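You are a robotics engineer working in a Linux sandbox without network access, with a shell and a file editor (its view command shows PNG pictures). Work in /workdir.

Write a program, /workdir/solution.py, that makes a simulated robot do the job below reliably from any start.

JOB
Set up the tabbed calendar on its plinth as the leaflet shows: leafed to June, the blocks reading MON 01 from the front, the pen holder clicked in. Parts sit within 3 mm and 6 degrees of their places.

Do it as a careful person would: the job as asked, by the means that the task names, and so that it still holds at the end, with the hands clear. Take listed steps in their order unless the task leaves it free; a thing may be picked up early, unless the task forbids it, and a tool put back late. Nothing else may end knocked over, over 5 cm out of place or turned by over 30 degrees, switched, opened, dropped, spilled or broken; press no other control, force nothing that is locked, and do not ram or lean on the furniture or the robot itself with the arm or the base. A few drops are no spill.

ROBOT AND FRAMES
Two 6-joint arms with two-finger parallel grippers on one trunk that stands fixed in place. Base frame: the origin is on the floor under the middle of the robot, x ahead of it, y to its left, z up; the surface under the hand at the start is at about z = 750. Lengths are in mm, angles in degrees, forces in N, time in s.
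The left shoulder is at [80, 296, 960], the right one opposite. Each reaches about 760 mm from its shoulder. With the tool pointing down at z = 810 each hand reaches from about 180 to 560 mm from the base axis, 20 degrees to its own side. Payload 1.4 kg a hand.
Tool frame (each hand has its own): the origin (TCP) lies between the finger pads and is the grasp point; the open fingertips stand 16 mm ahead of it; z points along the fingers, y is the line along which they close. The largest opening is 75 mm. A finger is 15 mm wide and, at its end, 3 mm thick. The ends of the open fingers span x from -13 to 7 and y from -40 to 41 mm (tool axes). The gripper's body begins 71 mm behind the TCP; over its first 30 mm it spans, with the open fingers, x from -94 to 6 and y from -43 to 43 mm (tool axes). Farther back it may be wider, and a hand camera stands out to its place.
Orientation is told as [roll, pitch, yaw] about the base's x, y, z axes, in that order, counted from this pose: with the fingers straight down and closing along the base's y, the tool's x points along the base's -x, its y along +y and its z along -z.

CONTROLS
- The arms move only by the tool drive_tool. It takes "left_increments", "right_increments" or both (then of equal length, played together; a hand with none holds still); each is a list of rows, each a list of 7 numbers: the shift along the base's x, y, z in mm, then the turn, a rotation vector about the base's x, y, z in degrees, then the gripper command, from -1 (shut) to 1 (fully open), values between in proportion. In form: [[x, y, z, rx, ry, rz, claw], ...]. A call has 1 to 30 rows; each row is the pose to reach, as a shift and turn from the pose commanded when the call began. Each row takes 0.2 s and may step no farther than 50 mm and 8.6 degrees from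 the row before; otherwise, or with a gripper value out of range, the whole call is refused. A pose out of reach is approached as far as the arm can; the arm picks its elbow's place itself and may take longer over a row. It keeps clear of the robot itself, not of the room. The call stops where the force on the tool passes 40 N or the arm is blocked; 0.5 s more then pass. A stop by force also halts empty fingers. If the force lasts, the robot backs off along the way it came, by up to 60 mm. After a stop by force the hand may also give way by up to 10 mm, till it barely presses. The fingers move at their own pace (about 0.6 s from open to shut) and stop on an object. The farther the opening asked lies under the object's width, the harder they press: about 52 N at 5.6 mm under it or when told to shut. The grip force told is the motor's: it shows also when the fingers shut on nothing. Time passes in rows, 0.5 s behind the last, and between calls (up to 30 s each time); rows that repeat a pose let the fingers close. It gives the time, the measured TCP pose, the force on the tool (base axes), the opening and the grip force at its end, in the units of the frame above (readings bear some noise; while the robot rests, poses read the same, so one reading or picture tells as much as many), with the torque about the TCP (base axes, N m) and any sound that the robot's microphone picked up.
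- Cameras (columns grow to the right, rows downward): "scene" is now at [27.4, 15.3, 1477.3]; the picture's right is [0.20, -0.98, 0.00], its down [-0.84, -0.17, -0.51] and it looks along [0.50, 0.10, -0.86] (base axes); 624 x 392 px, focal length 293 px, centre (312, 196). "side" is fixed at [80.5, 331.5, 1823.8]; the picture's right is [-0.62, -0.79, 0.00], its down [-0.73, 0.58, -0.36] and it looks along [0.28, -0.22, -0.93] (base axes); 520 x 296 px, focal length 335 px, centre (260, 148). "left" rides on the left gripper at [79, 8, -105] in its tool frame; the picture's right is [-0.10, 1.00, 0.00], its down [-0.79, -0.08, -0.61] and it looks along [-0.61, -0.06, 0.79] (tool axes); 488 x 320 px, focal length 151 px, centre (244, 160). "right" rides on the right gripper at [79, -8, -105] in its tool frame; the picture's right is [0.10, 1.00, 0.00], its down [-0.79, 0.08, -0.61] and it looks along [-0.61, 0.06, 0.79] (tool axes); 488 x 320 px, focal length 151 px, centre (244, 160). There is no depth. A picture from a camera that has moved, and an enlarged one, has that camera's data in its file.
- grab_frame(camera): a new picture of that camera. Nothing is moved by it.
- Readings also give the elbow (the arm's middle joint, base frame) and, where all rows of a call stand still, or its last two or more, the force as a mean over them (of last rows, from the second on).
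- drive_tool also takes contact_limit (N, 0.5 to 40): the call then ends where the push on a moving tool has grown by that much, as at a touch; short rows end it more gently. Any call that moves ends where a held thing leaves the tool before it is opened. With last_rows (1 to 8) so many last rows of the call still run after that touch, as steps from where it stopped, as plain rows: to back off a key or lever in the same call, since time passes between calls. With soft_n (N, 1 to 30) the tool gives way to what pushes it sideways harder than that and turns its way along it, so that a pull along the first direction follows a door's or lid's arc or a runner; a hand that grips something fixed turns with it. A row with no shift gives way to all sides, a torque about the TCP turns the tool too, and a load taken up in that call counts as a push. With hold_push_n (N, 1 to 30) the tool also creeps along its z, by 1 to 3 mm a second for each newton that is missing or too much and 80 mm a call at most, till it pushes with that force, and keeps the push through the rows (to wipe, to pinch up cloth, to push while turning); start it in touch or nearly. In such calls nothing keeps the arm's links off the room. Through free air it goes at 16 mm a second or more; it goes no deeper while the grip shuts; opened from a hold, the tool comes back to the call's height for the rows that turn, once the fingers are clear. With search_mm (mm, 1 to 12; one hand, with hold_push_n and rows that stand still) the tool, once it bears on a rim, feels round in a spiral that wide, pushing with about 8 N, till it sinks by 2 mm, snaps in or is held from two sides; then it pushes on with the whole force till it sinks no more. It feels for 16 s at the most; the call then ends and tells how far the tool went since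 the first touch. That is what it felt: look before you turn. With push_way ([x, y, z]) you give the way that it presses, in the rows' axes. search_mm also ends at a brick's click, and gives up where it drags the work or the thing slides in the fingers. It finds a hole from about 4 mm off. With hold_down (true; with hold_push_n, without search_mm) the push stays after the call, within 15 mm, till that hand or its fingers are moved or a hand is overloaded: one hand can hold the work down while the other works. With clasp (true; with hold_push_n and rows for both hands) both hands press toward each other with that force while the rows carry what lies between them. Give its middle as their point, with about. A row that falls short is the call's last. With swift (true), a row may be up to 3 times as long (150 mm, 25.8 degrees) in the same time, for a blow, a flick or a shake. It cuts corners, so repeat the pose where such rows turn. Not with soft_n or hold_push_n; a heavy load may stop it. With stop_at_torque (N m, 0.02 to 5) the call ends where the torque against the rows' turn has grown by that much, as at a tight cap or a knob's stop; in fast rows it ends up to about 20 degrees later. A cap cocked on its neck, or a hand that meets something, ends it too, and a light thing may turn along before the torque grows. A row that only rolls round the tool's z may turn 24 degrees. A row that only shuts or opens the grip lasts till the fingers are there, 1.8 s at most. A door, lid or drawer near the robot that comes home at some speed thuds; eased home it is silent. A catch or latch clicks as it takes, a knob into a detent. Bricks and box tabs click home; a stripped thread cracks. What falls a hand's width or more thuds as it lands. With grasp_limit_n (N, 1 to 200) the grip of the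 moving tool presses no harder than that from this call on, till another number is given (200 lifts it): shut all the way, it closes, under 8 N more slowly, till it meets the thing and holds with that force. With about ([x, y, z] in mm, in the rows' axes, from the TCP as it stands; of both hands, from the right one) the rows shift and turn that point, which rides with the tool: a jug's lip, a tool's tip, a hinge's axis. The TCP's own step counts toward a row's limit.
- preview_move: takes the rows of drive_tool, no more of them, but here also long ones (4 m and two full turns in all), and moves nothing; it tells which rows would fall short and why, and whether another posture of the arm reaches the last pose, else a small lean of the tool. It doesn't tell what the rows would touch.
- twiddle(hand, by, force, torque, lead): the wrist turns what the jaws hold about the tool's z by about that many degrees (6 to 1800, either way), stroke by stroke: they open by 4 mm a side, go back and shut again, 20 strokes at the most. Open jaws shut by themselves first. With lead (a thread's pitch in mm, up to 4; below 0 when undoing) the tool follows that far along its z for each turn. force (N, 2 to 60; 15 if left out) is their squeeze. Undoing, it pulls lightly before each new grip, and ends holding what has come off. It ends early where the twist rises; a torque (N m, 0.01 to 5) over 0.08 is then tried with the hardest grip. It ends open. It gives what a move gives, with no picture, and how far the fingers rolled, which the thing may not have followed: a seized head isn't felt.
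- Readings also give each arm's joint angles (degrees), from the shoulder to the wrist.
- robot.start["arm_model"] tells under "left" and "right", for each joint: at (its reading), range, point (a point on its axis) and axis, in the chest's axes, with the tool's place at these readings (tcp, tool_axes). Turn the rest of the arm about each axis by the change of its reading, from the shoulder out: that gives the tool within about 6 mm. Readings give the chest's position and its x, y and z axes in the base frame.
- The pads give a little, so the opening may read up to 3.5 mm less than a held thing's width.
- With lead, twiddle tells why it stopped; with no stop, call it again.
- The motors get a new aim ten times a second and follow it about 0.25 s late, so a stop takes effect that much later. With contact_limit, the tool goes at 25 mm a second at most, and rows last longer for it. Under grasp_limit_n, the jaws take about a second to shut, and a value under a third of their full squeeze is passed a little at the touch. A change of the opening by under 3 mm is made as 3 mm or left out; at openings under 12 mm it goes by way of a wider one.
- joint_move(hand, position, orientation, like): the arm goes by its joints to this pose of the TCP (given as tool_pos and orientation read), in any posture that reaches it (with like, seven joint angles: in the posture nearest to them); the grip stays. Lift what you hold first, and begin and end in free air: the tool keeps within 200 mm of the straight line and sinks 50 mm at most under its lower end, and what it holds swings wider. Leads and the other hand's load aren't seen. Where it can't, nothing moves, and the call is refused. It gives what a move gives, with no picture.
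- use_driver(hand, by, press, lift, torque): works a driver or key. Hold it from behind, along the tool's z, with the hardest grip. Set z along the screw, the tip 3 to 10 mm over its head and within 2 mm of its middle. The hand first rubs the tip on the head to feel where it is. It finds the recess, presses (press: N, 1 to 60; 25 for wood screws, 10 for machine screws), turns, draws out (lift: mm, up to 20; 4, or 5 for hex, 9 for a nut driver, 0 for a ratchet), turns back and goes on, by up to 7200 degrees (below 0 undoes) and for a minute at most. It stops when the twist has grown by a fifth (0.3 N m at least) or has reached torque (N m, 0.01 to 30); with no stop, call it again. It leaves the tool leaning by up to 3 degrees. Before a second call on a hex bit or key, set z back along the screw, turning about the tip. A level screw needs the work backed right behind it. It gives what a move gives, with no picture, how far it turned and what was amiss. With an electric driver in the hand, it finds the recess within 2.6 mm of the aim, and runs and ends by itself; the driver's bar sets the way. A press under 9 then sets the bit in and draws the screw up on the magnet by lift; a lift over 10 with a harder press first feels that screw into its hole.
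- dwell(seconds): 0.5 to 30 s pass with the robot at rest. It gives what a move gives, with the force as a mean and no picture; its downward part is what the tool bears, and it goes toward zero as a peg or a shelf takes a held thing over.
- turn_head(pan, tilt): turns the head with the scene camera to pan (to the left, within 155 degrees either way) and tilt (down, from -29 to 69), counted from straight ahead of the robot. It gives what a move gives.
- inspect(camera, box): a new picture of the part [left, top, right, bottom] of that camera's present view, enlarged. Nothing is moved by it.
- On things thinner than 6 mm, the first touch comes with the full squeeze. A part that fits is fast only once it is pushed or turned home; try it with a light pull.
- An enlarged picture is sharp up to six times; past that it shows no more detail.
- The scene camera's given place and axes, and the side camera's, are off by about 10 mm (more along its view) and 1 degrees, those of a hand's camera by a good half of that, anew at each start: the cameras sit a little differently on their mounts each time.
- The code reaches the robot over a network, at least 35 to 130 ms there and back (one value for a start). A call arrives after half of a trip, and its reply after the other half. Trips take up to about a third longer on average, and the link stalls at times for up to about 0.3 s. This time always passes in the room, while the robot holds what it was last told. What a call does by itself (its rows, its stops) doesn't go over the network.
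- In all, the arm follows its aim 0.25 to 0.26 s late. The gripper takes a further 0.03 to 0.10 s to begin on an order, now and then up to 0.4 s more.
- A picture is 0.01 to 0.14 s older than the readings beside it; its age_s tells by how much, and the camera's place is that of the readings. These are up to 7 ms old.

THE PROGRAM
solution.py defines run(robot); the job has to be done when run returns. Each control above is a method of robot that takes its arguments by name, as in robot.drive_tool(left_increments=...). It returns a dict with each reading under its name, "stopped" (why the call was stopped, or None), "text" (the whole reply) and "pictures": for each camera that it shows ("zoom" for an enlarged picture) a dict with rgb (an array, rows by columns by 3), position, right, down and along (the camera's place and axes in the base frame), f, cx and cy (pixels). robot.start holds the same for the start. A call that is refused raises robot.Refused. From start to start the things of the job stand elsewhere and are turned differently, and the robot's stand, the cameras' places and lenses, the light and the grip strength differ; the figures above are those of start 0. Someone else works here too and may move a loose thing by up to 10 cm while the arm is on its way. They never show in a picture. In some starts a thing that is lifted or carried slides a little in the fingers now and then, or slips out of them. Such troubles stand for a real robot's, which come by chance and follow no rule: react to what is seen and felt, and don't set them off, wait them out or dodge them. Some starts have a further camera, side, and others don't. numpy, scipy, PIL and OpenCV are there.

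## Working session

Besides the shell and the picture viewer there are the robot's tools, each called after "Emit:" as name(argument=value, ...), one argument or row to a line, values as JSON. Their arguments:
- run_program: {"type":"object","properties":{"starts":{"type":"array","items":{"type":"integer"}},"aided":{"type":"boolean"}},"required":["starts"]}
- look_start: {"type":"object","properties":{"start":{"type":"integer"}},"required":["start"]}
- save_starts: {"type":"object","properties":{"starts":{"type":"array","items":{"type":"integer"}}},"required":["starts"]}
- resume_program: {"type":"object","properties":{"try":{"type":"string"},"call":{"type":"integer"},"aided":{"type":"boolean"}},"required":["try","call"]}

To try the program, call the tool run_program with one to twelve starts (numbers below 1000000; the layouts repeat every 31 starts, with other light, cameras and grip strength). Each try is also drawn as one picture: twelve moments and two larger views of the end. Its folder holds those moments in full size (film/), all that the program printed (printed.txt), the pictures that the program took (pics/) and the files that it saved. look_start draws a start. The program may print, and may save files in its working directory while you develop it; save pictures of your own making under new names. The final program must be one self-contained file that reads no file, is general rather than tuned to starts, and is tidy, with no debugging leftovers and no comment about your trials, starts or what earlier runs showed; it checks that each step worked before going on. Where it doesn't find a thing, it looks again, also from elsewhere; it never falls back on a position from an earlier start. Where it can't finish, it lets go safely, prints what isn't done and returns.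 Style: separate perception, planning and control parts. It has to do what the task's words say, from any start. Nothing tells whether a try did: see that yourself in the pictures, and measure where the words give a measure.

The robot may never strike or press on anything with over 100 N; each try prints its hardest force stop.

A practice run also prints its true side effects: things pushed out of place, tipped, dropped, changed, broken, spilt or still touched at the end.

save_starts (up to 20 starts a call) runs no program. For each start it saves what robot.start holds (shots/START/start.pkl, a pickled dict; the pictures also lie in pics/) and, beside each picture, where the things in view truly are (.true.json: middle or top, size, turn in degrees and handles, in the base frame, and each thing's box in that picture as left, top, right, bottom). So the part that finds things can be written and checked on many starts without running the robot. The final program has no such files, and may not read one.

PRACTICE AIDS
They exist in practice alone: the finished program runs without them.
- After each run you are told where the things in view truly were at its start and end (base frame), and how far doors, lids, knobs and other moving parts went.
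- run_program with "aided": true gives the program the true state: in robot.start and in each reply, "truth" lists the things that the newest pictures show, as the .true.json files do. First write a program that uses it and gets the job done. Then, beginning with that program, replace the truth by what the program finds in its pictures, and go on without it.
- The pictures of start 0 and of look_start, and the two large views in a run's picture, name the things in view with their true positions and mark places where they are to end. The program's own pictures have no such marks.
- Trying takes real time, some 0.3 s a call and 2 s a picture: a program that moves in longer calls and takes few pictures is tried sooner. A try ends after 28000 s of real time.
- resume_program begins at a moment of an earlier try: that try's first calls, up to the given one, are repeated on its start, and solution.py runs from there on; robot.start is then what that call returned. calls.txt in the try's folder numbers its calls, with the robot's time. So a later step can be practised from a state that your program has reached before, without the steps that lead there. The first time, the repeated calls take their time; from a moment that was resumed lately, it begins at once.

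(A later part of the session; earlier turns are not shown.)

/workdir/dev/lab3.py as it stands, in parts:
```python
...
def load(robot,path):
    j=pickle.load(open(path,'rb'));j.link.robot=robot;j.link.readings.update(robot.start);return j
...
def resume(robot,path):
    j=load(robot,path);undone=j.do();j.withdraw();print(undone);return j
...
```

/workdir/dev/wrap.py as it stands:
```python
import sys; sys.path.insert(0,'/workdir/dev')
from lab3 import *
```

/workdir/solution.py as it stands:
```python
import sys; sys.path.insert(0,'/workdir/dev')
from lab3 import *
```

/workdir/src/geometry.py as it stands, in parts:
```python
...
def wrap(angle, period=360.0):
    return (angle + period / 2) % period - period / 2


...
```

```bash
cd /workdir && ./rs && (time ./py dev/mock.py 12 2 7) 2>&1 | tail -30; ./sm 049_start7 | tail -30
```

```text
The calendar is set up.
mock 12 clock 449.4 calls 326 cpu 26
The calendar is set up.
mock 2 clock 411.2 calls 302 cpu 19
The calendar is set up.
mock 7 clock 385.6 calls 285 cpu 20

real	1m5.019s
user	1m4.805s
sys	0m0.309s
calendar_stands True [0.6 1.8 0. ] m0 call 105 t 134.5 cale[1.6 2.7 -0.8] 0/76
shows_june True [-1.6 -0.7 0. ] m5 call 160 t 232.5 cale[-1.4 -0.3 -0.8] -1/76
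calendar_is_centred False [-1.6 -0.6 0. ] m5 call 161 t 232.5 cale[-1.4 -0.3 -0.8] -1/76
nudge_calendar None call 170 t 245.7 
calendar_is_centred True [-1.1 -0.5 0. ] m5 call 171 t 245.7 cale[-0.4 0.7 -0.8] -1/76
 HALT right stopped in row 4 (right hand): the held thing left the tool; the commanded pose is now the measured one [19. 7.6 137. 14.3 101.6 24.4]
TROUBLE seat_weekday the weekday block slipped from the fingers call 181 t 256.3 [0.0, 0.0]
hover weekday right true-believed [2. 1.5 -1.6] tilt 9 9 toolz [-0.4 0.1 -0.9] grip [0. -0.1 -2.7 0. -0.3 -0.3] call 210
is_seated_weekday True [0.3 0.7 -0. 1.1 -0.5 0.2] call 223
is_seated_white False [68.3 -121.9 -12.4 -0.3 0.4 130.1] call 225
hover white right true-believed [1.6 -1.6 0.5] tilt 10 12 toolz [-0.1 0.6 -0.8] grip [0.4 1.3 -1.4 0.9 0.1 -0. ] call 248
is_seated_white True [0.7 -0.6 0. -0.4 0.7 -0. ] call 261
hover red right true-believed [2.1 0.7 0.5] tilt 12 12 toolz [-0.1 0.1 -1. ] grip [0.3 -0.1 0.5 0. -0.5 0. ] call 306
is_seated_red True [0.3 -0.9 -0. -2.5 -0.4 0. ] call 319
hover holder right true-believed [4.5 4.1 -1.7] tilt 17 15 toolz [0. 0.7 -0.7] grip [-1.4 0.2 1.7 -0. -0.1 0. ] call 339
TROUBLE seat_holder the pen holder did not sink into its place call 345 t 438.2 [0.0, 17.7]
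hover holder right true-believed [7. 5.9 -2.4] tilt 13 15 toolz [0.4 0.6 -0.7] grip [-1.4 0.2 1.7 -0. -0.3 0. ] call 360
TROUBLE seat_holder the pen holder did not sink into its place call 366 t 461.1 [0.0, 17.7]
hover holder right true-believed [7.5 7.1 -2.4] tilt 17 15 toolz [0. 0.7 -0.7] grip [-1.3 0.3 1.6 -0. -0.4 0. ] call 382
TROUBLE seat_holder the pen holder did not sink into its place call 388 t 485.2 [0.0, 17.7]
hover holder right true-believed [-1.3 -3.4 1.6] tilt 15 15 toolz [0.4 0.6 -0.7] grip [-1.1 0.3 1.3 -0. -0.6 -0. ] call 403
TROUBLE seat_holder the pen holder did not sink into its place call 409 t 509.9 [0.0, 17.7]
hover holder right true-believed [0.9 -3.8 2.3] tilt 15 15 toolz [0. 0.7 -0.7] grip [-1.1 0.3 1.2 -0. -0.8 -0. ] call 420
TROUBLE seat_holder the pen holder did not sink into its place call 426 t 530.4 [0.0, 17.7]
hover holder right true-believed [6.9 6.3 -1.8] tilt 14 15 toolz [0.4 0.6 -0.7] grip [-1.1 0.3 1.2 -0. -1. -0. ] call 441
TROUBLE seat_holder the pen holder did not sink into its place call 447 t 553.3 [0.0, 17.6]
hover holder right true-believed [7.9 7.2 -3.1] tilt 16 15 toolz [0. 0.7 -0.7] grip [-1.1 0.3 1.1 -0. -1.2 -0. ] call 468
TROUBLE seat_holder the pen holder did not sink into its place call 474 t 581.1 [0.0, 17.3]
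 HALT right right hand out of reach, approached as far as the arm can row 2 (row 2: the arm would meet the robot's body; short by 7.0 mm and 1.0 degrees) [69.7 74.6 30.8 
END cube[1.7 0.4 -0.3] 0/0 cale[-0.4 0.7 -0.8] 0/76 bloc[-0.4 -0.6 -0.3] 0/0 cube[0.7 -0.6 -0.3] 0/0
```

```bash
cd /workdir && cat src/plans.py
```

```text
from room import *
# ======================================================================
# Planning: where things stand, and how the hands take and move them
# ======================================================================


class Layout(Room):
    """The poses of the things on the desk, kept together with the room that they take up."""

    def __init__(self):
        super().__init__()
        self.poses, self.bases = {}, {}

    def __getitem__(self, name):
        return self.poses[name]

    def note(self, name, frame):
        """Notes a thing's pose; what stands on it moves along."""
        riders = {each: frame @ inverse(self[name]) @ self[each] for each, base in self.bases.items() if base == name}
        self.poses[name] = frame
        self.put(name, frame, *SHAPES[name])
        if name in SEATS:
            self.bases[name] = self.base_under(frame)
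        elif name == "calendar" and tilt_of(frame) > 45:
            self.bases[name] = "plinth"
            self.add(name, frame @ BACK_BOARD, BACK_BOARD_BOX)
        elif name == "calendar":
            self.bases[name] = "pad"
            self.put("riser", frame, *SHAPES["riser"])
        for each, moved in riders.items():
            self.note(each, moved)

    def note_taken(self, name):
        self.remove(name)
        self.bases.pop(name, None)

    def base_under(self, frame):
        for base in {"plinth", "rack"} & self.poses.keys():
            if (np.abs(place_of(inverse(self[base]) @ frame)) < np.subtract(SHAPES[base][0][1], 5))[:2].all():
                return base
        return "pad"

    def on_plinth(self, name):
        """A thing's pose in the plinth's frame."""
        return inverse(self["plinth"]) @ self[name]

    def corners(self, *names):
        """The corners of each box of these things."""
        return [transform(frame, box_corners(-half, half)) for name in names for frame, half in self.groups.get(name, ())]

    def seat(self, name):
        return self["plinth"] @ SEATS[name]

    def note_pad(self, frame):
        """Also closes the desk round the pad: the leaflet behind it, and the odds and ends beside it."""
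        self.poses["pad"] = frame
        self.put("desk", frame, ([-1500, -900, -700], [1500, 900, 0]))
        self.put("surroundings", frame, ([-1500, 205, 0], [1500, 900, 40]), ([500, -170, 0], [1500, 900, 45]),
                 ([-900, -70, 0], [-650, 900, 325]))
        self.put("leaflet", frame @ offset(0, 175, -5) @ pose(rx(-25)), ([-220, 0, 0], [270, 200, 340]))


def balls_of(name, grip, spacing=20):
    """A thing as balls in the tool frame, when the tool has this pose in the thing's frame."""
    return moved_balls(inverse(grip), np.concatenate([surface_balls(*box, spacing) for box in SHAPES[name]]))


def tent_balls(grip):
    """The same for the calendar with its back board swung out."""
    return np.r_[balls_of("calendar", grip), moved_balls(inverse(grip) @ BACK_BOARD, surface_balls(*BACK_BOARD_BOX, 20))]


def tip_at(rotation, place):
    return pose(rotation, place - rotation @ FINGERTIP)


FOOT_OPENING = 58.0
FOOT_POSTURES = [(slant, dip) for dip in (30, 35, 39, 43) for slant in (32, 24)]


def foot_grip(slant, dip=0.0):
    """The left hand on the calendar's lower edge, coming so many degrees from its left and from above."""
    return tip_at(rz(25 - slant) @ rx(-dip) @ rz(-25) @ axes_from(Y, -Z), np.array([-80, FOOT + 19, -4.4]))


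def foot_approach(slant, dip):
    """From the front, till the lower finger is under the edge that overhangs the riser; then up."""
    under = shifted(foot_grip(slant, dip), [0, 6 - 0.4 * dip, -23.5]) @ offset(y=-FOOT_OPENING / 2)
    return [shifted(under, way * rz(-slant) @ Y + up * Z) for way, up in ((-45, 60), (-28, 0), (0, 0), (15, 60), (15, 145))]


def ring_grip(x=10.0, y=-2.0, z=-1.0, slant=50.0, lean=35.0):
    """The right hand on the calendar's rings, coming from the right; x, y and z place its fingertips."""
    return tip_at(rx(lean) @ rz(-slant) @ axes_from(-Y, Z), np.array([x, y, z]))


RING_LOOKS = (ring_grip(20, -50, -3, 15, 85) @ offset(z=-150), ring_grip(125, -60, 85))
RING_APPROACH = (ring_grip(50, 35, 60), ring_grip(30, 40, 20), ring_grip(10, 25))


def handover_poses():
    """Poses of the calendar in which the left hand may offer it."""
    for roll, height, y, x, yaw in itertools.product((20, 35), (960, 1000), (50, 0, 100), (460, 420, 380), (-130, -140, -120)):
        yield pose(rz(yaw) @ ry(roll), [x, y, height]) @ offset(y=85)


def leaf_pose(month, posture, angle, beside=0.0):
    """The shut fingers behind a month's tab, in the standing calendar's frame, with its leaf at this angle."""
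    side = 1 - 2 * (month % 2)
    yaw, pitch = (np.interp(angle, (5, 80), ends) for ends in zip(posture, (30, 15)))
    rotation = STANDING[:3, :3].T @ axes_from(rz(-side * yaw) @ ry(-side * pitch) @ X * -side, side * Z)
    touch = [np.interp(angle, (0, 50, 90, 166), values)
             for values in ((4.5, 4.5, -22, -23), (0, 5 * side, 5 * side, 0), (-4, -4, -2, -2))]
    tab = rx(-angle) @ [side * (TAB_END - 1 + beside), tab_corners(month)[:, 1].mean(), 2]
    return pose(rotation, tab - rotation @ touch)


def leaf_stroke(month, posture):
    """The hand's poses for turning one leaf: ready, beside the tab, behind it, over the top and away."""
    behind = np.degrees(10 / tab_corners(month)[:, 1].mean())
    steps = [(22, 45), (behind, 28), *((angle, 0) for angle in np.r_[behind, 4:198:8]), (180, 45)]
    return [leaf_pose(month, posture, *step) for step in steps]


LEAF_POSTURES = [(yaw, pitch) for pitch in (22, 29, 36) for yaw in (35, 45, 25, 15)]


def nudge_touches(way):
    """Poses of the shut fingers, in the standing calendar's frame, that touch it for a push along way."""
    spot = transform(STANDING, [-way[0] * HALF_WIDTH, -122, -1] if way[0] else [0, -150, FRONT_FACE])
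    for pitch, yaw, side in itertools.product((25, 35, 45, 55), (0, 15, -15, 30, -30), [-way[0]] if way[0] else (1, -1)):
        sine, cosine = np.sin(np.radians(pitch)), np.cos(np.radians(pitch))
        rotation = axes_from(cosine * rz(yaw) @ way - sine * Z, side * Z)
        yield inverse(STANDING) @ tip_at(rotation, spot - 3 * sine * way)


def nudge_stroke(touch, way, shift):
    """The hand's poses, in the plinth's axes turned along with the calendar: ready, before the touch, and pushing."""
    along = STANDING[:3, :3].T @ np.array([way, Z]).T
    return [shifted(touch, along @ step) for step in ((-55, 40), (-8, 0), (shift, 0))]


def rib_grip(way, lean):
    """A fingertip in each of the plinth's grooves."""
    depth = RECESS_DEPTH - 8 * np.sin(np.radians(abs(lean)))
    return tip_at(ry(lean) @ rz(way) @ TOOL_DOWN, GROOVES.mean(0) * Y - depth * Z)


RIB_GRIPS = [rib_grip(way, lean) for lean in (0, 9, -9, 16, -16) for way in (0, 180)]


def plinth_ways(layout):
    """Ways to turn the plinth toward the robot, as lists of its poses; the fuller turns come first.

    It is turned where it stands if there is room, else drawn from under the calendar and turned in the air.
    """
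    start, pad = layout["plinth"], layout["pad"]
    body = balls_of("plinth", np.eye(4))
    askew = abs(wrap(yaw_of(start) - yaw_of(pad)))

    def free(frames):
        return all(min(layout.gaps(moved_balls(frame, body), ("plinth", "desk")).values()) > 6 for frame in frames)

    def raised(frame):
        """Up, and toward the robot where nothing stands in the way."""
        rises = ([shifted(frame, share * (62 * Z - back * pad[:3, 1])) for share in (0.1, 0.4, 0.7, 1)] for back in (35, 15, 0))
        return next(filter(free, rises), [None])[-1]

    slides = (shifted(start, right * pad[:3, 0]) for right in range(0, 70, 10))
    slid = next((frame for frame in slides if raised(frame) is not None), None)
    rise = None if slid is None else [shifted(start, 6 * Z), shifted(slid, 6 * Z), raised(slid)]
    for short, y, x, sign in itertools.product((0, 5, 20, 45, 80), (25, 5, -15, -40), (37, 15, 60), (1, -1)):
        end = pad @ pose(rz(sign * short), [x, y, PLINTH_TOP - PAD_TOP])
        if short < askew - 4 and free([end]):
            low = [shifted(nudged(start, share * difference(end, start)), 6 * Z) for share in np.linspace(0, 1, 7)]
            if free(low[1:]):
                yield [*low, end]
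            angle, above = wrap(yaw_of(end) - yaw_of(start)), raised(end)
            for whole in (angle, angle - 360 * np.sign(angle)) if rise and above is not None else ():
                turning = [pose(rz(yaw_of(start) + part), transform(pad, [35, min(y - 25, -15), 80])) for part in np.linspace(0, whole, 9)]
                yield [*rise, *turning, above, shifted(end, 6 * Z), end]


def plan_plinth_turn(layout, arms):
    """The arm, its grip and the plinth's poses on the way, or None."""
    def suits(arm, grip, frames):
        return arm.merit([frame @ grip for frame in frames], FULL_OPENING, ("plinth",), spare=3, gap=5) >= 1

    start = layout["plinth"]
    holds = [(arm, grip) for grip in RIB_GRIPS for arm in arms if suits(arm, grip, [start, shifted(start, 25 * Z)])]
    return next(((arm, grip, way) for way in plinth_ways(layout) for arm, grip in holds if suits(arm, grip, way[::-1])), None)


# Leafing draws the calendar to the left and to the front, so it is set down a little to the right and behind.
SETTING = offset(1.8, 0.8) @ STANDING
CALENDAR_FEET = np.array([[x, FOOT, -3] for x in (-70, 70)] + [transform(BACK_BOARD, [0, FOOT - HINGE[1], -3])])
CALENDAR_WAIST = np.array([[x, FOOT / 2, 0] for x in (-50, 50)])


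def setting_error(calendar, points):
    """How far (mm) these points of the calendar are from where it is to be set, given its pose in the plinth's frame."""
    return float(np.linalg.norm(transform(calendar, points) - transform(SETTING, points), axis=1).max())


def calendar_miss(calendar):
    """The shift that takes the calendar's middle to its place, given its pose in the plinth's frame."""
    return (transform(STANDING, CALENDAR_WAIST) - transform(calendar, CALENDAR_WAIST)).mean(0) * [1, 1, 0]


def in_grooves(calendar):
    return bool((np.abs(transform(calendar, CALENDAR_FEET) - transform(STANDING, CALENDAR_FEET)) < [7, 6, 2.6]).all())


LOW_THINGS = ("desk", "plinth", "rack", *BLOCK_SIZES)
BLOCK_GRIPS = [tip_at(axes_from(z, y), 1.5 * z) for axis in np.eye(3) for y in (axis, -axis)
               for z in turn(np.outer(range(0, 360, 15), y)) @ np.roll(axis, 1)]
BLOCK_TWISTS = [pose(rx(lean) @ rz(yaw), abs(lean) / 2.5 * Z) for lean in (0, 15, -15) for yaw in (0, 14, -14, 28, -28)]
LEAVING_SPARE = 6.0


def hover_for(name):
    return 70.0 if name == "pen" else 45.0


def opening_for(name, grip, spare=0.0):
    width = np.abs(grip[:3, 1]) @ BLOCK_SIZES[name] if name in BLOCK_SIZES else 2 * SHAPES[name][-1][1][0]
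    return min(float(width) + spare, FULL_OPENING)


def grip_merit(pilot, name, frame, grip, spare):
    """As Pilot.merit, for taking or leaving a small part in this pose; an upright hand counts for more."""
    goal = frame @ grip
    tilt = angle_between(goal[:3, 2], -Z)
    if tilt > 52 or abs(goal[2, 1]) > 0.45:
        return -9.0
    opening = opening_for(name, grip, spare)
    merit = pilot.merit([goal, shifted(goal, hover_for(name) * Z)], opening, (name, *LOW_THINGS), spare=22, gap=18)
    if merit > 0:
        merit = min(merit, pilot.clearance(pilot.hand.joints_for(goal), opening, (name,)) / 4)
    return merit * (1 - tilt / 200)


class Move:
    """How a small part is taken and where it goes.

    grip is the hand's pose in the part's frame, once the part is turned by twist where it stands:
    a round part is only thought so, a block is turned by the closing fingers. The part ends at the
    pose end in the frame of base, which is the plinth or the pad. dips lists the ways in which it
    can be felt into its seat.
    """

    def __init__(self, name, arm, grip, twist, base, end, dips=()):
        self.name, self.arm, self.grip, self.twist = name, arm, grip, twist
        self.base, self.end, self.dips = base, end, list(dips)


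def twisted(frame, twist):
    return shifted(twist @ pose(frame), place_of(frame))


def taking_spare(name, twist=np.eye(4)):
    return 16 + 0.4 * length(rotvec_of(twist)) if name in BLOCK_SIZES else 24


def resting_poses(layout, name):
    """Poses in which a block may be put down on the pad for a new grip, the upright ones first."""
    spots = transform(layout["pad"], [[x, y, 15] for x in range(-350, 400, 40) for y in range(-110, 60, 40)])
    free = [spot for spot in spots if min(layout.gaps(np.array([[*spot, 62]]), (name, "desk")).values()) > 0]
    free.sort(key=lambda spot: length(spot - place_of(layout[name])) + 0.5 * abs(spot[0] - 400))
    for lying in [np.eye(3), rx(90), rx(-90)] + ([] if name == "weekday" else [ry(90), ry(-90)]):
        for spot, yaw in itertools.product(free[:7:3], range(0, 360, 30)):
            yield pose(rz(yaw) @ lying, spot)


def dip_poses(name, end, way):
    """A part's poses, in the plinth's frame, for feeling it into its seat by drawing it this way.

    It is tilted so that its foremost corner is lowest: over the seat, dipped in, drawn against the walls, and set upright.
    """
    if name in BLOCK_SIZES:
        corner, slope, above = BLOCK_SIZES[name] / 2 * (way - Z), 4.3 / BLOCK_SIZES[name] * way, 0
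    else:
        corner, slope, above = PEG_RADIUS * way, 0.26 * way, PEG_LENGTH / 2 + 0.5
    tilted, home = turn(np.degrees(np.cross(Z, slope))), place_of(end) + corner + above * Z
    return [pose(rotation @ end[:3, :3], home + ahead * unit(way) + up * Z - rotation @ corner)
            for rotation, ahead, up in ((tilted, -7, 11), (tilted, -7, 0.5), (tilted, 5, 0), (np.eye(3), 3.5, 0))]


def drawing_way(dip):
    return unit((place_of(dip[2]) - place_of(dip[1])) * [1, 1, 0])


def lowest_height(name, frame):
    if name == "holder":
        return float(frame[2, 3] - PEG_RADIUS * length(frame[:2, 2]))
    return float(transform(frame, box_corners(*SHAPES[name][0]))[:, 2].min())


def plan_dips(layout, arm, name, end, grip):
    """The ways in which a part can be felt into its seat in this grip. The holder is held best across the pads."""
    across = unit((end @ grip)[:3, 1] * [1, 1, 0])
    across *= -np.sign(across @ [-0.3, 1, 0])
    ways = np.array([[-1, -1, 0], [1, -1, 0], [-1, 1, 0], [1, 1, 0]]) if name in BLOCK_SIZES else [
        rz(angle) @ across for angle in (0, 180, 90, -90)]
    for dip in (dip_poses(name, end, way) for way in ways):
        if all(grip_merit(arm, name, layout["plinth"] @ frame, grip, 0) > 0.2 for frame in dip[1:3]):
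            yield dip


def plan_block_move(layout, arms, name):
    """A block's next move: into its pocket, or onto the pad where no one grip does for both ends."""
    def usable(frame, holds, spare, least):
        merits = {(arm, k): grip_merit(arm, name, frame, BLOCK_GRIPS[k], spare) for arm, k in holds}
        return {hold: merit for hold, merit in merits.items() if merit > least}

    def shared(first, second):
        return max((hold for hold in first if hold in second), key=lambda hold: min(first[hold], second[hold]), default=None)

    every = list(itertools.product(arms, range(len(BLOCK_GRIPS))))
    seating = usable(layout.seat(name), every, LEAVING_SPARE, 0)
    seating = {(arm, k): merit for (arm, k), merit in seating.items()
               if any(plan_dips(layout, arm, name, SEATS[name], BLOCK_GRIPS[k]))}
    for least, twist in itertools.product((0.35, 0.0), BLOCK_TWISTS):
        end = {hold: merit for hold, merit in seating.items() if merit > least}
        start = end and usable(twisted(layout[name], twist), every, taking_spare(name, twist), least)
        if hold := shared(start, end):
            arm, grip = hold[0], BLOCK_GRIPS[hold[1]]
            return Move(name, arm, grip, twist, "plinth", SEATS[name], plan_dips(layout, arm, name, SEATS[name], grip))
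        for stop in resting_poses(layout, name) if start else ():
            hold = shared(start, usable(stop, start, taking_spare(name), least))
            if hold and (tilt_of(layout[name]) - tilt_of(stop) > 45 or usable(stop, end, taking_spare(name), least)):
                return Move(name, hold[0], BLOCK_GRIPS[hold[1]], twist, "pad", inverse(layout["pad"]) @ stop)
    return None


def plan_rod_move(layout, arms, name):
    """The move of the holder or the pen into its seat. An upright hand sees and holds them best."""
    def ranked_twists(arm, frame, grip):
        twists = [pose(turn(angle * frame[:3, 2])) for angle in range(0, 360, 15)]
        merits = [grip_merit(arm, name, twisted(frame, twist), grip, taking_spare(name)) for twist in twists]
        return sorted(zip(merits, twists), key=lambda each: -each[0])

    options = []
    for tilt, arm in itertools.product((0, -8, -15, -22, -30, -37, -45, 15, 30, 45), arms):
        rotation = ry(tilt) @ TOOL_DOWN
        grip = pose(rotation, {"holder": 33, "pen": 92}[name] * Z - rotation @ [-4, 0, 4])
        first, twist = ranked_twists(arm, layout[name], grip)[0]
        options += [(min(first, second, 0.4) - abs(tilt) / 150, arm, grip, twist, twisted(SEATS[name], last))
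                    for second, last in ranked_twists(arm, layout.seat(name), grip)[:6] if min(first, second) > 0]
    for _, arm, grip, twist, end in sorted(options, key=lambda each: -each[0]):
        move = Move(name, arm, grip, twist, "plinth", end, plan_dips(layout, arm, name, end, grip) if name == "holder" else ())
        if move.dips or name == "pen":
            return move
    return None


def sits_in_seat(name, frame):
    """Whether a part, given in the plinth's frame, is where it belongs. The pen leans as it will."""
    shift, angle = {"holder": (5, 3.5), "pen": (6, 9)}.get(name, (3.2, 6.5))
    turned = length(rotvec_of(frame)) if name in BLOCK_SIZES else tilt_of(frame)
    return length(place_of(frame) - place_of(SEATS[name])) < shift and turned < angle
```

```bash
cd /workdir && cat > rs <<'EOF'
#!/bin/bash
# rs RUN CALL [RUN CALL ...] : make solution.py resume from the state whose clock matches; no args: plain dev wrapper
cp /workdir/dev/wrap.py /workdir/solution.py
if [ -n "$1" ]; then l=""; while [ -n "$1" ]; do l="$l'/workdir/runs/$1/state_$2.pkl',"; shift 2; done
echo "def run(robot): resume(robot,min([$l],key=lambda p:abs(pickle.load(open(p,'rb')).link.readings['clock']-robot.start['clock'])))" >> /workdir/solution.py; fi
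exit 0
EOF
for s in 2 3 6 7 9; do grep -E "is_seated_red True" runs/049_start$s/log.txt | head -1 | cut -c1-120; done
```

```text
## is_seated_red True [ 0.1  0.3 -0.  -1.5 -0.6 -0.6] call 630 t 774.5 cube[-0.3 -0.6 -0.3] 0/0 cale[ 0.6  0.7 -0.8] 0/7
## is_seated_red True [-0.5 -0.6 -0.  -1.7 -1.2 -0.6] call 349 t 456.8 cube[ 0.7  0.4 -0.3] 0/0 cale[ 0.6  1.7 -0.8] 0/7
## is_seated_red True [-0.1 -0.7 -0.  -2.3 -0.6 -0.2] call 272 t 354.1 cube[-1.3  0.4 -0.3] 0/0 cale[-1.4 -0.3 -0.8] 0/7
## is_seated_red True [ 0.3 -0.9 -0.  -2.5 -0.4  0. ] call 319 t 408.7 cube[ 1.7 -0.6 -0.3] 0/0 cale[-0.4 -0.3 -0.8] 0/7
## is_seated_red True [ 0.5 -1.  -0.1 -2.9  0.1  0.2] call 338 t 441.6 cube[ 0.7  0.4 -0.3] 0/0 cale[-0.4 -0.3 -0.8] 0/7
```

```bash
cd /workdir && ./rs 049_start3 349 049_start6 272 049_start7 319 049_start9 338 && cat solution.py
```

```text
import sys; sys.path.insert(0,'/workdir/dev')
from lab3 import *
def run(robot): resume(robot,min(['/workdir/runs/049_start3/state_349.pkl','/workdir/runs/049_start6/state_272.pkl','/workdir/runs/049_start7/state_319.pkl','/workdir/runs/049_start9/state_338.pkl',],key=lambda p:abs(pickle.load(open(p,'rb')).link.readings['clock']-robot.start['clock'])))
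```

Emit:
resume_program(
  try="049_start7",
  call=319,
  aided=true,
)

```text
start 7: the program ran to its end; ended at 923 s after 412 calls; force stops 0; side effects: none; picture: runs/050_start7/film.png
truly, at the start (base frame, mm): calendar plinth middle [459.0, 45.0, 764.0], turned -90.0 degrees; date cube middle [275.0, 0.0, 770.0], turned 40.0 degrees; tabbed calendar middle [428.0, 382.0, 794.0], turned -90.0 degrees; weekday block middle [354.0, -212.0, 770.0], turned 173.0 degrees; date cube middle [295.0, -82.0, 770.0], turned 81.0 degrees; desk pen middle [529.0, -248.0, 827.0], turned -90.0 degrees; pen holder middle [530.0, -190.0, 807.0], turned -90.0 degrees; pen middle [440.0, -560.0, 755.0], turned -10.0 degrees; pen middle [400.0, -605.0, 755.0], turned 5.0 degrees; desk pad middle [431.0, 82.0, 752.0], turned -90.0 degrees; highlighter middle [420.0, -655.0, 759.0], turned -4.0 degrees; back board middle [417.0, 382.0, 792.0], turned to -0.0 degrees (shut 0.0, open 28.0); tabbed january leaf middle [437.0, 380.0, 798.0], turned to -0.0 degrees (shut 0.0, open 329.0); tabbed march leaf middle [437.0, 380.0, 798.0], turned to -0.0 degrees (shut 0.0, open 329.0); tabbed may leaf middle [437.0, 380.0, 797.0], turned to -0.0 degrees (shut 0.0, open 329.0); tabbed july leaf middle [438.0, 380.0, 797.0], turned to -0.0 degrees (shut 0.0, open 329.0)
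truly, at the end (base frame, mm): calendar plinth middle [458.0, 44.0, 764.0], turned -90.0 degrees; date cube middle [395.0, 65.0, 782.0], turned -90.0 degrees; tabbed calendar middle [469.0, 62.0, 855.0], turned -90.0 degrees; weekday block middle [395.0, 124.0, 782.0], turned -90.0 degrees; date cube middle [395.0, 25.0, 782.0], turned -90.0 degrees; desk pen middle [498.0, -97.0, 778.0], turned -90.0 degrees; pen holder middle [405.0, -91.0, 791.0], turned -135.0 degrees; memo block middle [455.0, 381.0, 773.0], turned -92.0 degrees; pen middle [400.0, -605.0, 755.0], turned 5.0 degrees; pen middle [440.0, -560.0, 755.0], turned -10.0 degrees; highlighter middle [420.0, -655.0, 759.0], turned -4.0 degrees; pad of post slips middle [370.0, -800.0, 754.0], turned -86.0 degrees
truly, parts that move: back board turns from 0 (shut) to 28 (open) degrees: -0 at the start, -0 to 28 on the way, 27.8 at the end; tabbed january leaf turns from 0 (shut) to 329 (open) degrees: -0 at the start, -0 to 329.9 on the way, 329.4 at the end; tabbed march leaf turns from 0 (shut) to 329 (open) degrees: -0 at the start, -0 to 329.4 on the way, 329.4 at the end; tabbed may leaf turns from 0 (shut) to 329 (open) degrees: -0 at the start, -0 to 329.4 on the way, 329.4 at the end; tabbed july leaf turns from 0 (shut) to 329 (open) degrees: -0 at the start, -0 to -0 on the way, -0 at the end; tabbed february leaf turns from 0 (shut) to 329 (open) degrees: -0 at the start, -0 to 329.9 on the way, 329.4 at the end; tabbed april leaf turns from 0 (shut) to 329 (open) degrees: -0 at the start, -0 to 329.4 on the way, 329.4 at the end; tabbed june leaf turns from 0 (shut) to 329 (open) degrees: -0 at the start, -0 to -0 on the way, -0 at the end
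Trouble: the desk pen is nowhere to be seen.
Trouble: the desk pen is nowhere to be seen.
Trouble: the desk pen is nowhere to be seen.
Trouble: the desk pen is nowhere to be seen.
Trouble: the desk pen is nowhere to be seen.
Trouble: the desk pen is nowhere to be seen.
Trouble: the desk pen is nowhere to be seen.
Trouble: the desk pen is nowhere to be seen.
Trouble: the desk pen is nowhere to be seen.
Trouble: the desk pen is nowhere to be seen.
['seating the desk pen']
```

```bash
cd /workdir && ./sm 050_start7 | head -20; ./tr 050_start7 319 385; ls runs/050_start7 | head -70 | tr '\n' ' '
```

```text
== 050_start7
calendar_stands True [-1. -0.4 0. ] m5 call 4 t 410.9 cube[1.7 -0.6 -0.3] 0/0 cale[-0.4 -0.3 -0.8] 0/76 bloc[-0.4 -0.6 -0.3] 0/0 cube[0.7 -0.6 -0.3] 0/0
shows_june True [-1. -0.3 0. ] m5 call 5 t 410.9 cube[1.7 -0.6 -0.3] 0/0 cale[-0.4 -0.3 -0.8] 0/76 bloc[-0.4 -0.6 -0.3] 0/0 cube[0.7 -0.6 -0.3] 0/0
calendar_is_centred True [-1. -0.3 0. ] m5 call 6 t 410.9 cube[1.7 -0.6 -0.3] 0/0 cale[-0.4 -0.3 -0.8] 0/76 bloc[-0.4 -0.6 -0.3] 0/0 cube[0.7 -0.6 -0.3] 0/0
is_seated_weekday True [-0.5 0.4 -0.1 -0.5 -2.1 -1.1] call 8
is_seated_white True [0.5 -0.6 0.1 -0.4 1.4 0.7] call 10
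is_seated_red True [0.3 -0.9 -0.1 -2.6 -0.4 0.2] call 12
hover holder right true-believed [-0. 0.4 1.1] tilt 16 15 toolz [0.1 0.4 -0.9] grip [-1.1 0.2 0.2 0. -1.3 -0. ] call 33
touched true-believed [0.2 -0.1 0.3] shift [0.2 -0.1 -0.2] call 35
is_seated_holder True [0.4 0.6 0.4 1.4 0.6 -0. ] call 54
hover pen right true-believed [0.4 2.3 -5.9] tilt 3 1 toolz [-0.1 0.3 -1. ] grip [-1.1 -0.2 -2.4 -0. -0.8 -0. ] call 84
TROUBLE is_seated_pen the desk pen is nowhere to be seen call 121 t 544.2 [0.0, 29.6]
TROUBLE is_seated_pen the desk pen is nowhere to be seen call 152 t 585.7 [0.0, 29.6]
TROUBLE is_seated_pen the desk pen is nowhere to be seen call 183 t 627.5 [0.0, 29.6]
TROUBLE is_seated_pen the desk pen is nowhere to be seen call 214 t 669.3 [0.0, 29.6]
TROUBLE is_seated_pen the desk pen is nowhere to be seen call 245 t 710.0 [0.0, 29.6]
TROUBLE is_seated_pen the desk pen is nowhere to be seen call 276 t 752.3 [0.0, 29.6]
TROUBLE is_seated_pen the desk pen is nowhere to be seen call 307 t 795.0 [0.0, 29.6]
shows_june True [-1. -0.3 0. ] m5 call 309 t 795.0 cube[1.7 -0.6 -0.3] 0/0 cale[-0.4 -0.3 -0.8] 0/76 bloc[-0.4 -0.6 -0.3] 0/0 cube[0.7 -0.6 -0.3] 0/0 hold[0.9 0.4 0. ] -4
calendar_is_centred True [-1. -0.3 0. ] m5 call 310 t 795.0 cube[1.7 -0.6 -0.3] 0/0 cale[-0.4 -0.3 -0.8] 0/76 bloc[-0.4 -0.6 -0.3] 0/0 cube[0.7 -0.6 -0.3] 0/0 hold[0.9 0.
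325 804.0 r 14 cameras/go [542.7, -303.9, 893.8] [7.9, 14.3, -95.9] w 29.6 0.0 F [-6.8, 1.7, -1.1] 
329 809.2 r 14 park/go [245.4, -479.0, 1011.8] [3.4, 3.3, -2.4] w 29.6 0.1 F [1.6, 0.1, -0.3] 
330 813.5 r 18 cameras/go [359.2, -149.6, 891.0] [-1.3, 14.9, 124.1] w 29.6 0.0 F [0.1, 0.0, 1.5] 
331 814.3 r 1 cameras/go [354.4, -138.5, 887.8] [-0.8, 15.5, 128.0] w 29.6 0.0 F [0.9, -0.1, 1.0] 
335 820.3 r 18 park/go [248.8, -471.6, 1009.6] [3.6, 3.9, 1.0] w 29.6 0.0 F [-0.6, 0.3, -2.6] 
336 821.0 r 1 park/go [243.7, -477.6, 1013.0] [3.5, 3.0, -2.3] w 29.6 0.1 F [0.4, -0.1, -2.7] 
337 825.4 l 18 cameras/go [327.9, 87.0, 943.7] [8.5, 15.3, -127.3] w 0.0 44.5 F [-0.5, 0.0, 1.5] 
338 826.6 l 2 cameras/go [300.4, 50.5, 937.6] [7.7, 17.2, -138.8] w 0.0 44.7 F [0.5, -2.2, 1.7] 
343 831.5 l 18 park/go [275.9, 474.6, 1008.8] [4.2, -0.5, -8.3] w 0.0 44.3 F [1.1, 0.9, 0.2] 
344 832.5 l 2 park/go [249.0, 494.8, 1015.7] [3.2, -1.8, 2.8] w 0.0 44.6 F [1.0, -0.6, -0.8] 
345 836.2 l 15 cameras/go [387.5, 308.9, 921.7] [10.1, 13.6, -93.1] w 0.0 44.9 F [0.0, 0.4, 1.3] 
349 840.6 l 14 park/go [248.1, 494.7, 1013.9] [3.0, -1.3, 2.8] w 0.0 44.5 F [-0.5, -0.7, -2.7] 
356 845.6 r 14 cameras/go [542.2, -302.9, 897.3] [7.8, 14.2, -95.9] w 29.6 0.0 F [-7.0, 1.4, -0.4] 
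360 850.9 r 14 park/go [244.1, -479.6, 1010.6] [3.4, 3.7, -2.6] w 29.6 0.1 F [2.3, -1.6, 1.1] 
361 855.2 r 18 cameras/go [359.3, -151.0, 891.3] [-1.1, 14.8, 124.2] w 29.6 0.2 F [1.1, 0.8, 1.5] 
362 855.9 r 1 cameras/go [355.1, -138.6, 888.3] [-1.3, 15.3, 128.0] w 29.6 0.0 F [0.7, 0.5, 2.7] 
366 860.9 r 18 park/go [248.5, -471.3, 1008.7] [3.6, 4.1, 1.1] w 29.6 0.0 F [0.1, 0.1, -1.0] 
367 861.7 r 1 park/go [243.5, -477.7, 1012.3] [3.4, 3.2, -2.3] w 29.6 0.1 F [-1.1, 1.5, -3.0] 
368 866.0 l 18 cameras/go [327.2, 86.0, 944.7] [8.2, 15.8, -127.7] w 0.0 44.5 F [0.3, -0.8, 1.3] 
369 867.0 l 2 cameras/go [301.5, 49.7, 939.5] [7.8, 17.3, -139.0] w 0.0 44.5 F [0.2, 0.8, 1.9] 
374 872.0 l 18 park/go [276.5, 474.8, 1007.6] [4.3, -0.4, -8.5] w 0.0 44.7 F [0.9, -0.2, -1.3] 
375 873.0 l 2 park/go [248.2, 494.4, 1014.6] [3.3, -1.0, 2.6] w 0.0 44.3 F [1.1, 0.1, -1.0] 
376 876.4 l 14 cameras/go [387.8, 308.6, 922.4] [9.9, 13.6, -93.5] w 0.0 44.6 F [0.3, 0.0, 1.8] 
380 881.1 l 15 park/go [247.4, 495.0, 1013.9] [3.0, -1.2, 2.6] w 0.0 44.8 F [0.7, -0.5, -1.2] 
calls.txt dbg_001_sight_large_plinth.png dbg_002_inspect_calendar.png dbg_003_inspect_calendar.png dbg_004_inspect_calendar.png dbg_005_inspect_calendar.png dbg_006_inspect_calendar.png dbg_007_inspect_calendar.png dbg_008_sight_large_plinth.png dbg_009_sight_block_weekday.png dbg_010_sight_large_plinth.png dbg_011_sight_block_white.png dbg_012_sight_large_plinth.png dbg_013_sight_block_red.png dbg_014_sight_large_plinth.png dbg_015_sight_large_rack.png dbg_016_sight_rod_holder.png dbg_017_sight_base.png dbg_018_sight_rod_holder.png dbg_019_measure_grip.png dbg_020_measure_grip.png dbg_021_sight_plinth_past_holder.png dbg_022_sight_plinth_past_holder.png dbg_023_sight_large_plinth.png dbg_024_sight_large_plinth.png dbg_025_sight_rod_holder.png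 dbg_026_sight_large_plinth.png dbg_027_sight_large_rack.png dbg_028_sight_rod_pen.png dbg_029_sight_base.png dbg_030_sight_rod_pen.png dbg_031_measure_grip.png dbg_032_measure_grip.png dbg_033_sight_plinth_past_pen.png dbg_034_sight_plinth_past_pen.png dbg_035_sight_large_plinth.png dbg_036_sight_large_plinth.png dbg_037_sight_rod_pen.png dbg_038_sight_large_rack.png dbg_039_sight_rod_pen.png dbg_040_sight_base.png dbg_041_sight_base.png dbg_042_sight_rod_pen.png dbg_043_sight_base.png dbg_044_sight_rod_pen.png dbg_045_sight_base.png dbg_046_sight_base.png dbg_047_sight_rod_pen.png dbg_048_sight_base.png dbg_049_sight_rod_pen.png dbg_050_sight_base.png dbg_051_sight_rod_pen.png dbg_052_sight_base.png dbg_053_trouble_head.png dbg_054_sight_large_plinth.png dbg_055_sight_large_plinth.png dbg_056_sight_rod_pen.png dbg_057_sight_large_rack.png dbg_058_sight_rod_pen.png dbg_059_sight_base.png dbg_060_sight_base.png dbg_061_sight_rod_pen.png dbg_062_sight_base.png dbg_063_sight_rod_pen.png dbg_064_sight_base.png dbg_065_sight_base.png dbg_066_sight_rod_pen.png dbg_067_sight_base.png dbg_068_sight_rod_pen.png dbg_069_sight_base.png 
```

View /workdir/runs/050_start7/film.png

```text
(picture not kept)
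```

```bash
cd /workdir && ./tr 050_start7 28 95; ./dbg 050_start7 2 0.7 dbg_031 dbg_032 dbg_033 dbg_034; grep -E "^ \[(2[89]|3[0-4])\]" runs/050_start7/log.txt
```

```text
30 437.1 r 9 bring/glide [411.6, -97.0, 810.8] [11.7, -20.5, -50.3] w 17.9 58.0 F [3.2, 2.3, -1.4] 
 settled True [-0.3 -0.1 -0.2 0. -0.3 -0. ]
32 438.5 r 1 bring/glide [410.0, -96.6, 805.9] [11.5, -20.7, -50.5] w 17.9 57.9 F [-0.3, -0.8, 1.3] 
33 439.2 r 1 settle/settle [411.5, -96.3, 806.3] [11.8, -20.8, -50.6] w 17.9 58.2 F [-1.0, -1.4, -1.2] 
 settled True [0.1 0.1 1. -0. 0.1 -0. ]
34 440.8 r 5 press/press [410.2, -98.2, 799.5] [11.4, -20.8, -50.5] w 17.9 58.4 F [-4.5, -3.0, 8.9] 
 pressed [-0. -0. -1.5] off goal [-1.4 -2. 4.1 -0.2 0.2 -0. ] true [-5.1 4.4 38. ] (-45.0, 15)
35 441.8 r 1 touch_plinth/glide [409.2, -98.2, 806.3] [10.9, -20.6, -50.4] w 17.9 57.7 F [1.5, 1.7, -2.8] 
36 442.5 r 1 plug_in/glide [405.1, -102.0, 805.4] [12.0, -20.8, -50.7] w 17.9 58.1 F [3.2, 1.3, -0.4] 
37 443.4 r 1 settle/settle [404.8, -103.3, 805.1] [11.8, -20.9, -50.3] w 17.9 57.9 F [1.0, 1.2, -0.8] 
 settled True [0.6 0.7 -0.7 0.1 0.2 -0.3]
38 444.8 r 4 press/press [403.1, -103.9, 799.0] [11.3, -20.8, -50.4] w 17.9 58.1 F [-1.1, -0.7, 5.9] 
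 pressed [-0. -0. -1.5] off goal [-2.5 -1.3 2.4 -0.3 0.3 0. ] true [0.9 -2.6 37. ] (-45.0, 15)
39 446.4 r 5 press/press [398.2, -112.1, 798.6] [11.8, -21.4, -50.5] w 17.9 58.1 F [4.3, 4.8, 2.0] 
 pressed [-2.1 -2.2 -1.5] off goal [1. -1.1 2.9 -0.5 -0.5 0. ] true [6.9 -7.6 37. ] (-45.0, 16)
40 447.7 r 4 press/press [405.2, -104.4, 803.3] [-4.2, -21.8, -44.8] w 17.9 57.4 F [-1.6, -1.2, 2.3] 
 pressed [-1. -1.1 -3. ] off goal [1. 0.1 1.9 -0.1 -0.2 -0.3] true [1.9 0.4 36. ] (-45.0, 2)
41 448.9 r 3 press/press [405.8, -103.4, 799.6] [-4.0, -21.4, -44.5] w 17.9 57.8 F [0.1, -0.9, 10.1] 
 pressed [-0. -0. -7.] off goal [0.1 0.4 3.7 0.3 -0. 0.1] true [0.9 0.4 32. ] (-45.0, 1)
42 449.8 r 1 press/press [405.0, -103.1, 795.5] [-4.1, -21.4, -44.7] w 17.9 58.3 F [1.6, 0.8, 14.3] snap
 pressed [-0. -0. -11.] off goal [-0.7 0.8 -0.4 0.2 0.1 -0.1] true [0.9 0.4 28. ] (-45.0, 1)
43 450.6 r 1 press_home/relax [405.6, -102.5, 795.7] [-3.8, -21.5, -44.7] w 17.9 57.9 F [2.1, 1.6, -1.4] 
44 451.9 r 1 press_home/open_to [405.8, -102.7, 795.7] [-3.8, -21.5, -44.7] w 18.6 7.8 F [1.7, -0.2, -0.1] 
45 453.3 r 2 press/press [405.2, -102.8, 791.7] [-3.7, -21.5, -44.9] w 18.8 4.5 F [-1.5, 0.4, 9.6] 
 pressed [-0. -0. -5.] off goal [-0.4 -0.3 8. 0.1 -0.1 -0.2] true [0.9 0.4 28. ] (-45.0, 1)
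46 454.3 r 2 press/press [404.7, -102.5, 790.7] [-3.7, -21.4, -44.6] w 18.9 5.9 F [0.2, 0.2, 19.2] 
 pressed [-0. -0. -12.] off goal [-0.9 -0. 7.1 0.1 0. 0.1] true [0.9 0.4 28. ] (-45.0, 1)
47 455.5 r 2 press/press [404.1, -103.3, 790.7] [-3.9, -21.5, -44.6] w 19.0 6.6 F [-0.9, -1.8, 25.4] 
 pressed [-0. -0. -20.] off goal [-1.5 -0.8 7. -0.1 0.1 0.1] true [0.9 0.4 28. ] (-45.0, 1)
48 456.5 r 2 leave/relax [405.6, -102.6, 791.6] [-3.6, -21.6, -44.7] w 19.0 6.4 F [-1.5, -1.5, 0.1] 
49 457.5 r 1 leave/open_to [405.5, -102.9, 791.5] [-3.6, -21.6, -44.7] w 38.0 0.0 F [-1.1, -1.3, -0.7] 
50 458.8 r 4 leave/glide [405.0, -103.9, 836.1] [-3.9, -21.5, -44.7] w 38.0 0.0 F [-1.4, -0.7, -1.2] 
51 462.1 r 13 park/go [243.6, -478.7, 1011.9] [3.2, 3.2, -2.2] w 38.0 0.1 F [-1.5, 2.2, -3.3] 
58 467.4 r 1 grasp/open_to [243.5, -478.8, 1011.8] [3.3, 3.1, -2.3] w 34.0 0.1 F [0.7, 0.4, -2.3] 
59 470.6 r 12 grasp/go [524.4, -249.1, 922.7] [2.7, -10.7, 0.8] w 34.0 0.0 F [2.4, -0.4, 1.7] 
62 471.8 r 2 close_in/glide [515.1, -252.6, 891.4] [1.8, -9.8, 1.3] w 34.0 0.1 F [-0.6, -1.0, 0.5] 
63 472.5 r 1 settle/settle [515.4, -251.7, 892.4] [2.5, -9.9, 0.7] w 34.0 0.2 F [-3.3, -0.4, -1.6] 
64 473.4 r 1 settle/settle [517.1, -252.3, 892.5] [2.5, -10.3, 0.7] w 34.0 0.1 F [5.3, 0.6, 0.9] 
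65 474.1 r 1 settle/settle [515.7, -250.9, 892.3] [2.4, -10.0, 1.0] w 34.0 0.1 F [-3.0, -0.2, -1.6] 
66 474.9 r 1 settle/settle [516.6, -252.7, 894.3] [2.2, -10.2, 0.8] w 34.0 0.1 F [3.3, 1.1, -0.1] 
 settled True [0.8 1.6 -0.9 -0.3 -0.3 0.2]
67 476.1 r 3 close_in/glide [518.3, -251.7, 856.1] [1.9, -10.4, 1.1] w 34.0 0.1 F [2.9, 0.3, 2.0] 
 settled True [-0.6 0.6 -1.3 0. -0.1 -0.1]
68 477.1 r 1 grasp/open_to [518.6, -251.2, 854.4] [1.8, -10.4, 1.1] w 8.7 57.8 F [1.9, -0.6, 2.9] 
69 478.8 r 6 lift/glide [516.3, -252.2, 921.5] [1.9, -9.8, 0.9] w 8.7 58.1 F [-5.3, -0.1, -2.0] 
71 481.1 r 8 bring/go [402.1, -105.5, 940.5] [-0.1, -10.6, 13.8] w 8.7 58.5 F [5.3, 1.8, 1.6] 
 settled True [-1.7 1.7 -0.7 -0.1 0.1 0.1]
74 482.5 r 3 bring/glide [402.5, -105.1, 915.6] [-0.1, -10.9, 14.4] w 8.7 58.1 F [0.6, 0.0, 1.2] 
75 483.3 r 1 settle/settle [403.3, -104.8, 914.0] [-0.1, -10.9, 13.9] w 8.7 57.9 F [-0.2, -0.5, 1.4] 
 settled True [-0.2 0.6 0.1 0.1 -0.1 0.3]
77 484.2 r 1 bring/glide [404.2, -103.7, 911.1] [0.4, -11.9, 14.1] w 8.7 57.9 F [6.5, 2.9, 2.8] 
78 484.9 r 1 settle/settle [404.4, -104.2, 910.6] [0.3, -12.0, 14.0] w 8.7 58.1 F [4.1, 2.9, 3.9] 
79 485.9 r 1 settle/settle [404.8, -104.6, 910.7] [0.2, -12.0, 14.0] w 8.7 57.7 F [-2.8, -1.9, 1.5] 
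80 486.6 r 1 settle/settle [404.1, -103.6, 910.9] [0.2, -12.0, 14.2] w 8.7 58.4 F [-1.6, -1.7, 1.0] 
81 487.4 r 1 settle/settle [404.3, -104.0, 910.8] [0.2, -12.1, 14.1] w 8.7 58.0 F [3.7, 1.8, 3.7] 
82 488.2 r 1 settle/settle [404.4, -104.3, 910.8] [0.1, -12.0, 14.1] w 8.7 57.1 F [-3.2, -2.6, 2.0] 
83 488.9 r 1 settle/settle [404.0, -103.8, 910.8] [0.1, -12.0, 14.2] w 8.7 58.0 F [1.8, 1.0, 2.8] 
84 489.7 r 1 settle/settle [404.3, -104.5, 910.7] [0.2, -12.1, 14.1] w 8.7 58.2 F [2.5, 1.5, 3.8] 
 settled False [-3.1 -1. -1.9 -0.4 0.8 -0.1]
85 490.6 r 1 set_down/open_to [403.9, -104.2, 910.7] [0.2, -12.2, 14.1] w 9.6 5.4 F [5.2, 2.5, 4.3] 
86 494.8 r 18 set_down/glide [417.6, -99.6, 877.6] [0.2, -15.8, 13.9] w 9.7 4.3 F [1.4, 0.9, 6.4] 
87 495.6 r 1 press/press [415.5, -102.1, 872.7] [0.0, -14.6, 13.4] w 9.8 5.2 F [0.0, 0.0, 4.2] 
 pressed [-0. -0. -1.5] off goal [12.1 2.3 8.8 0.9 -3.3 -0.8] true [-4.1 18.4 106. ] (26.0, 10)
88 496.3 r 1 leave/relax [415.9, -101.1, 872.7] [0.3, -14.8, 13.4] w 9.6 4.1 F [1.7, 1.7, 1.2] 
89 497.5 r 1 leave/open_to [415.9, -101.0, 872.7] [0.2, -14.8, 13.4] w 29.6 0.1 F [-1.0, -1.0, -0.2] 
90 499.3 r 6 leave/glide [415.1, -101.4, 941.8] [0.2, -14.6, 13.4] w 29.6 0.1 F [-1.3, -0.7, -2.6] 
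91 502.5 r 13 park/go [243.2, -476.9, 1012.8] [3.1, 2.9, -2.1] w 29.6 0.1 F [2.1, -1.5, 0.3] 
dbg_031_measure_grip.png dbg_032_measure_grip.png dbg_033_sight_plinth_past_pen.png dbg_034_sight_plinth_past_pen.png
 [28] sight_rod_pen 0.85 29 [ 1.2  0.8  0.2  1.4 -1.   0. ] sp [0.5 0.3 0.6]
 [29] sight_base 1.0 45 [-5.2 -0.3  1.3  0.1 -0.2  0. ] sp [0.1 0.2 0.3]
 [30] sight_rod_pen 0.9 38 [-0.1  1.8  0.1  1.6 -0.4  0. ] sp [0.3 0.1 0.6]
 [31] measure_grip 0.85 17 [-0.3  0.1 -2.2  0.   0.7 -0. ] sp [0.4 0.2 1.1]
 [32] measure_grip 0.79 15 [-0.1  0.1 -0.2 -0.   0.1  0. ] sp [0.4 0.2 1.1]
 [33] sight_plinth_past_pen 0.78 133 [ 2.6  0.4 -2.4  0.3 -0.4  0.3] sp [0.1 0.2 0.3]
 [34] sight_plinth_past_pen 0.81 129 [ 0.2 -0.4 -0.3  0.1 -0.1 -0.1] sp [0.1 0.2 0.2]
```

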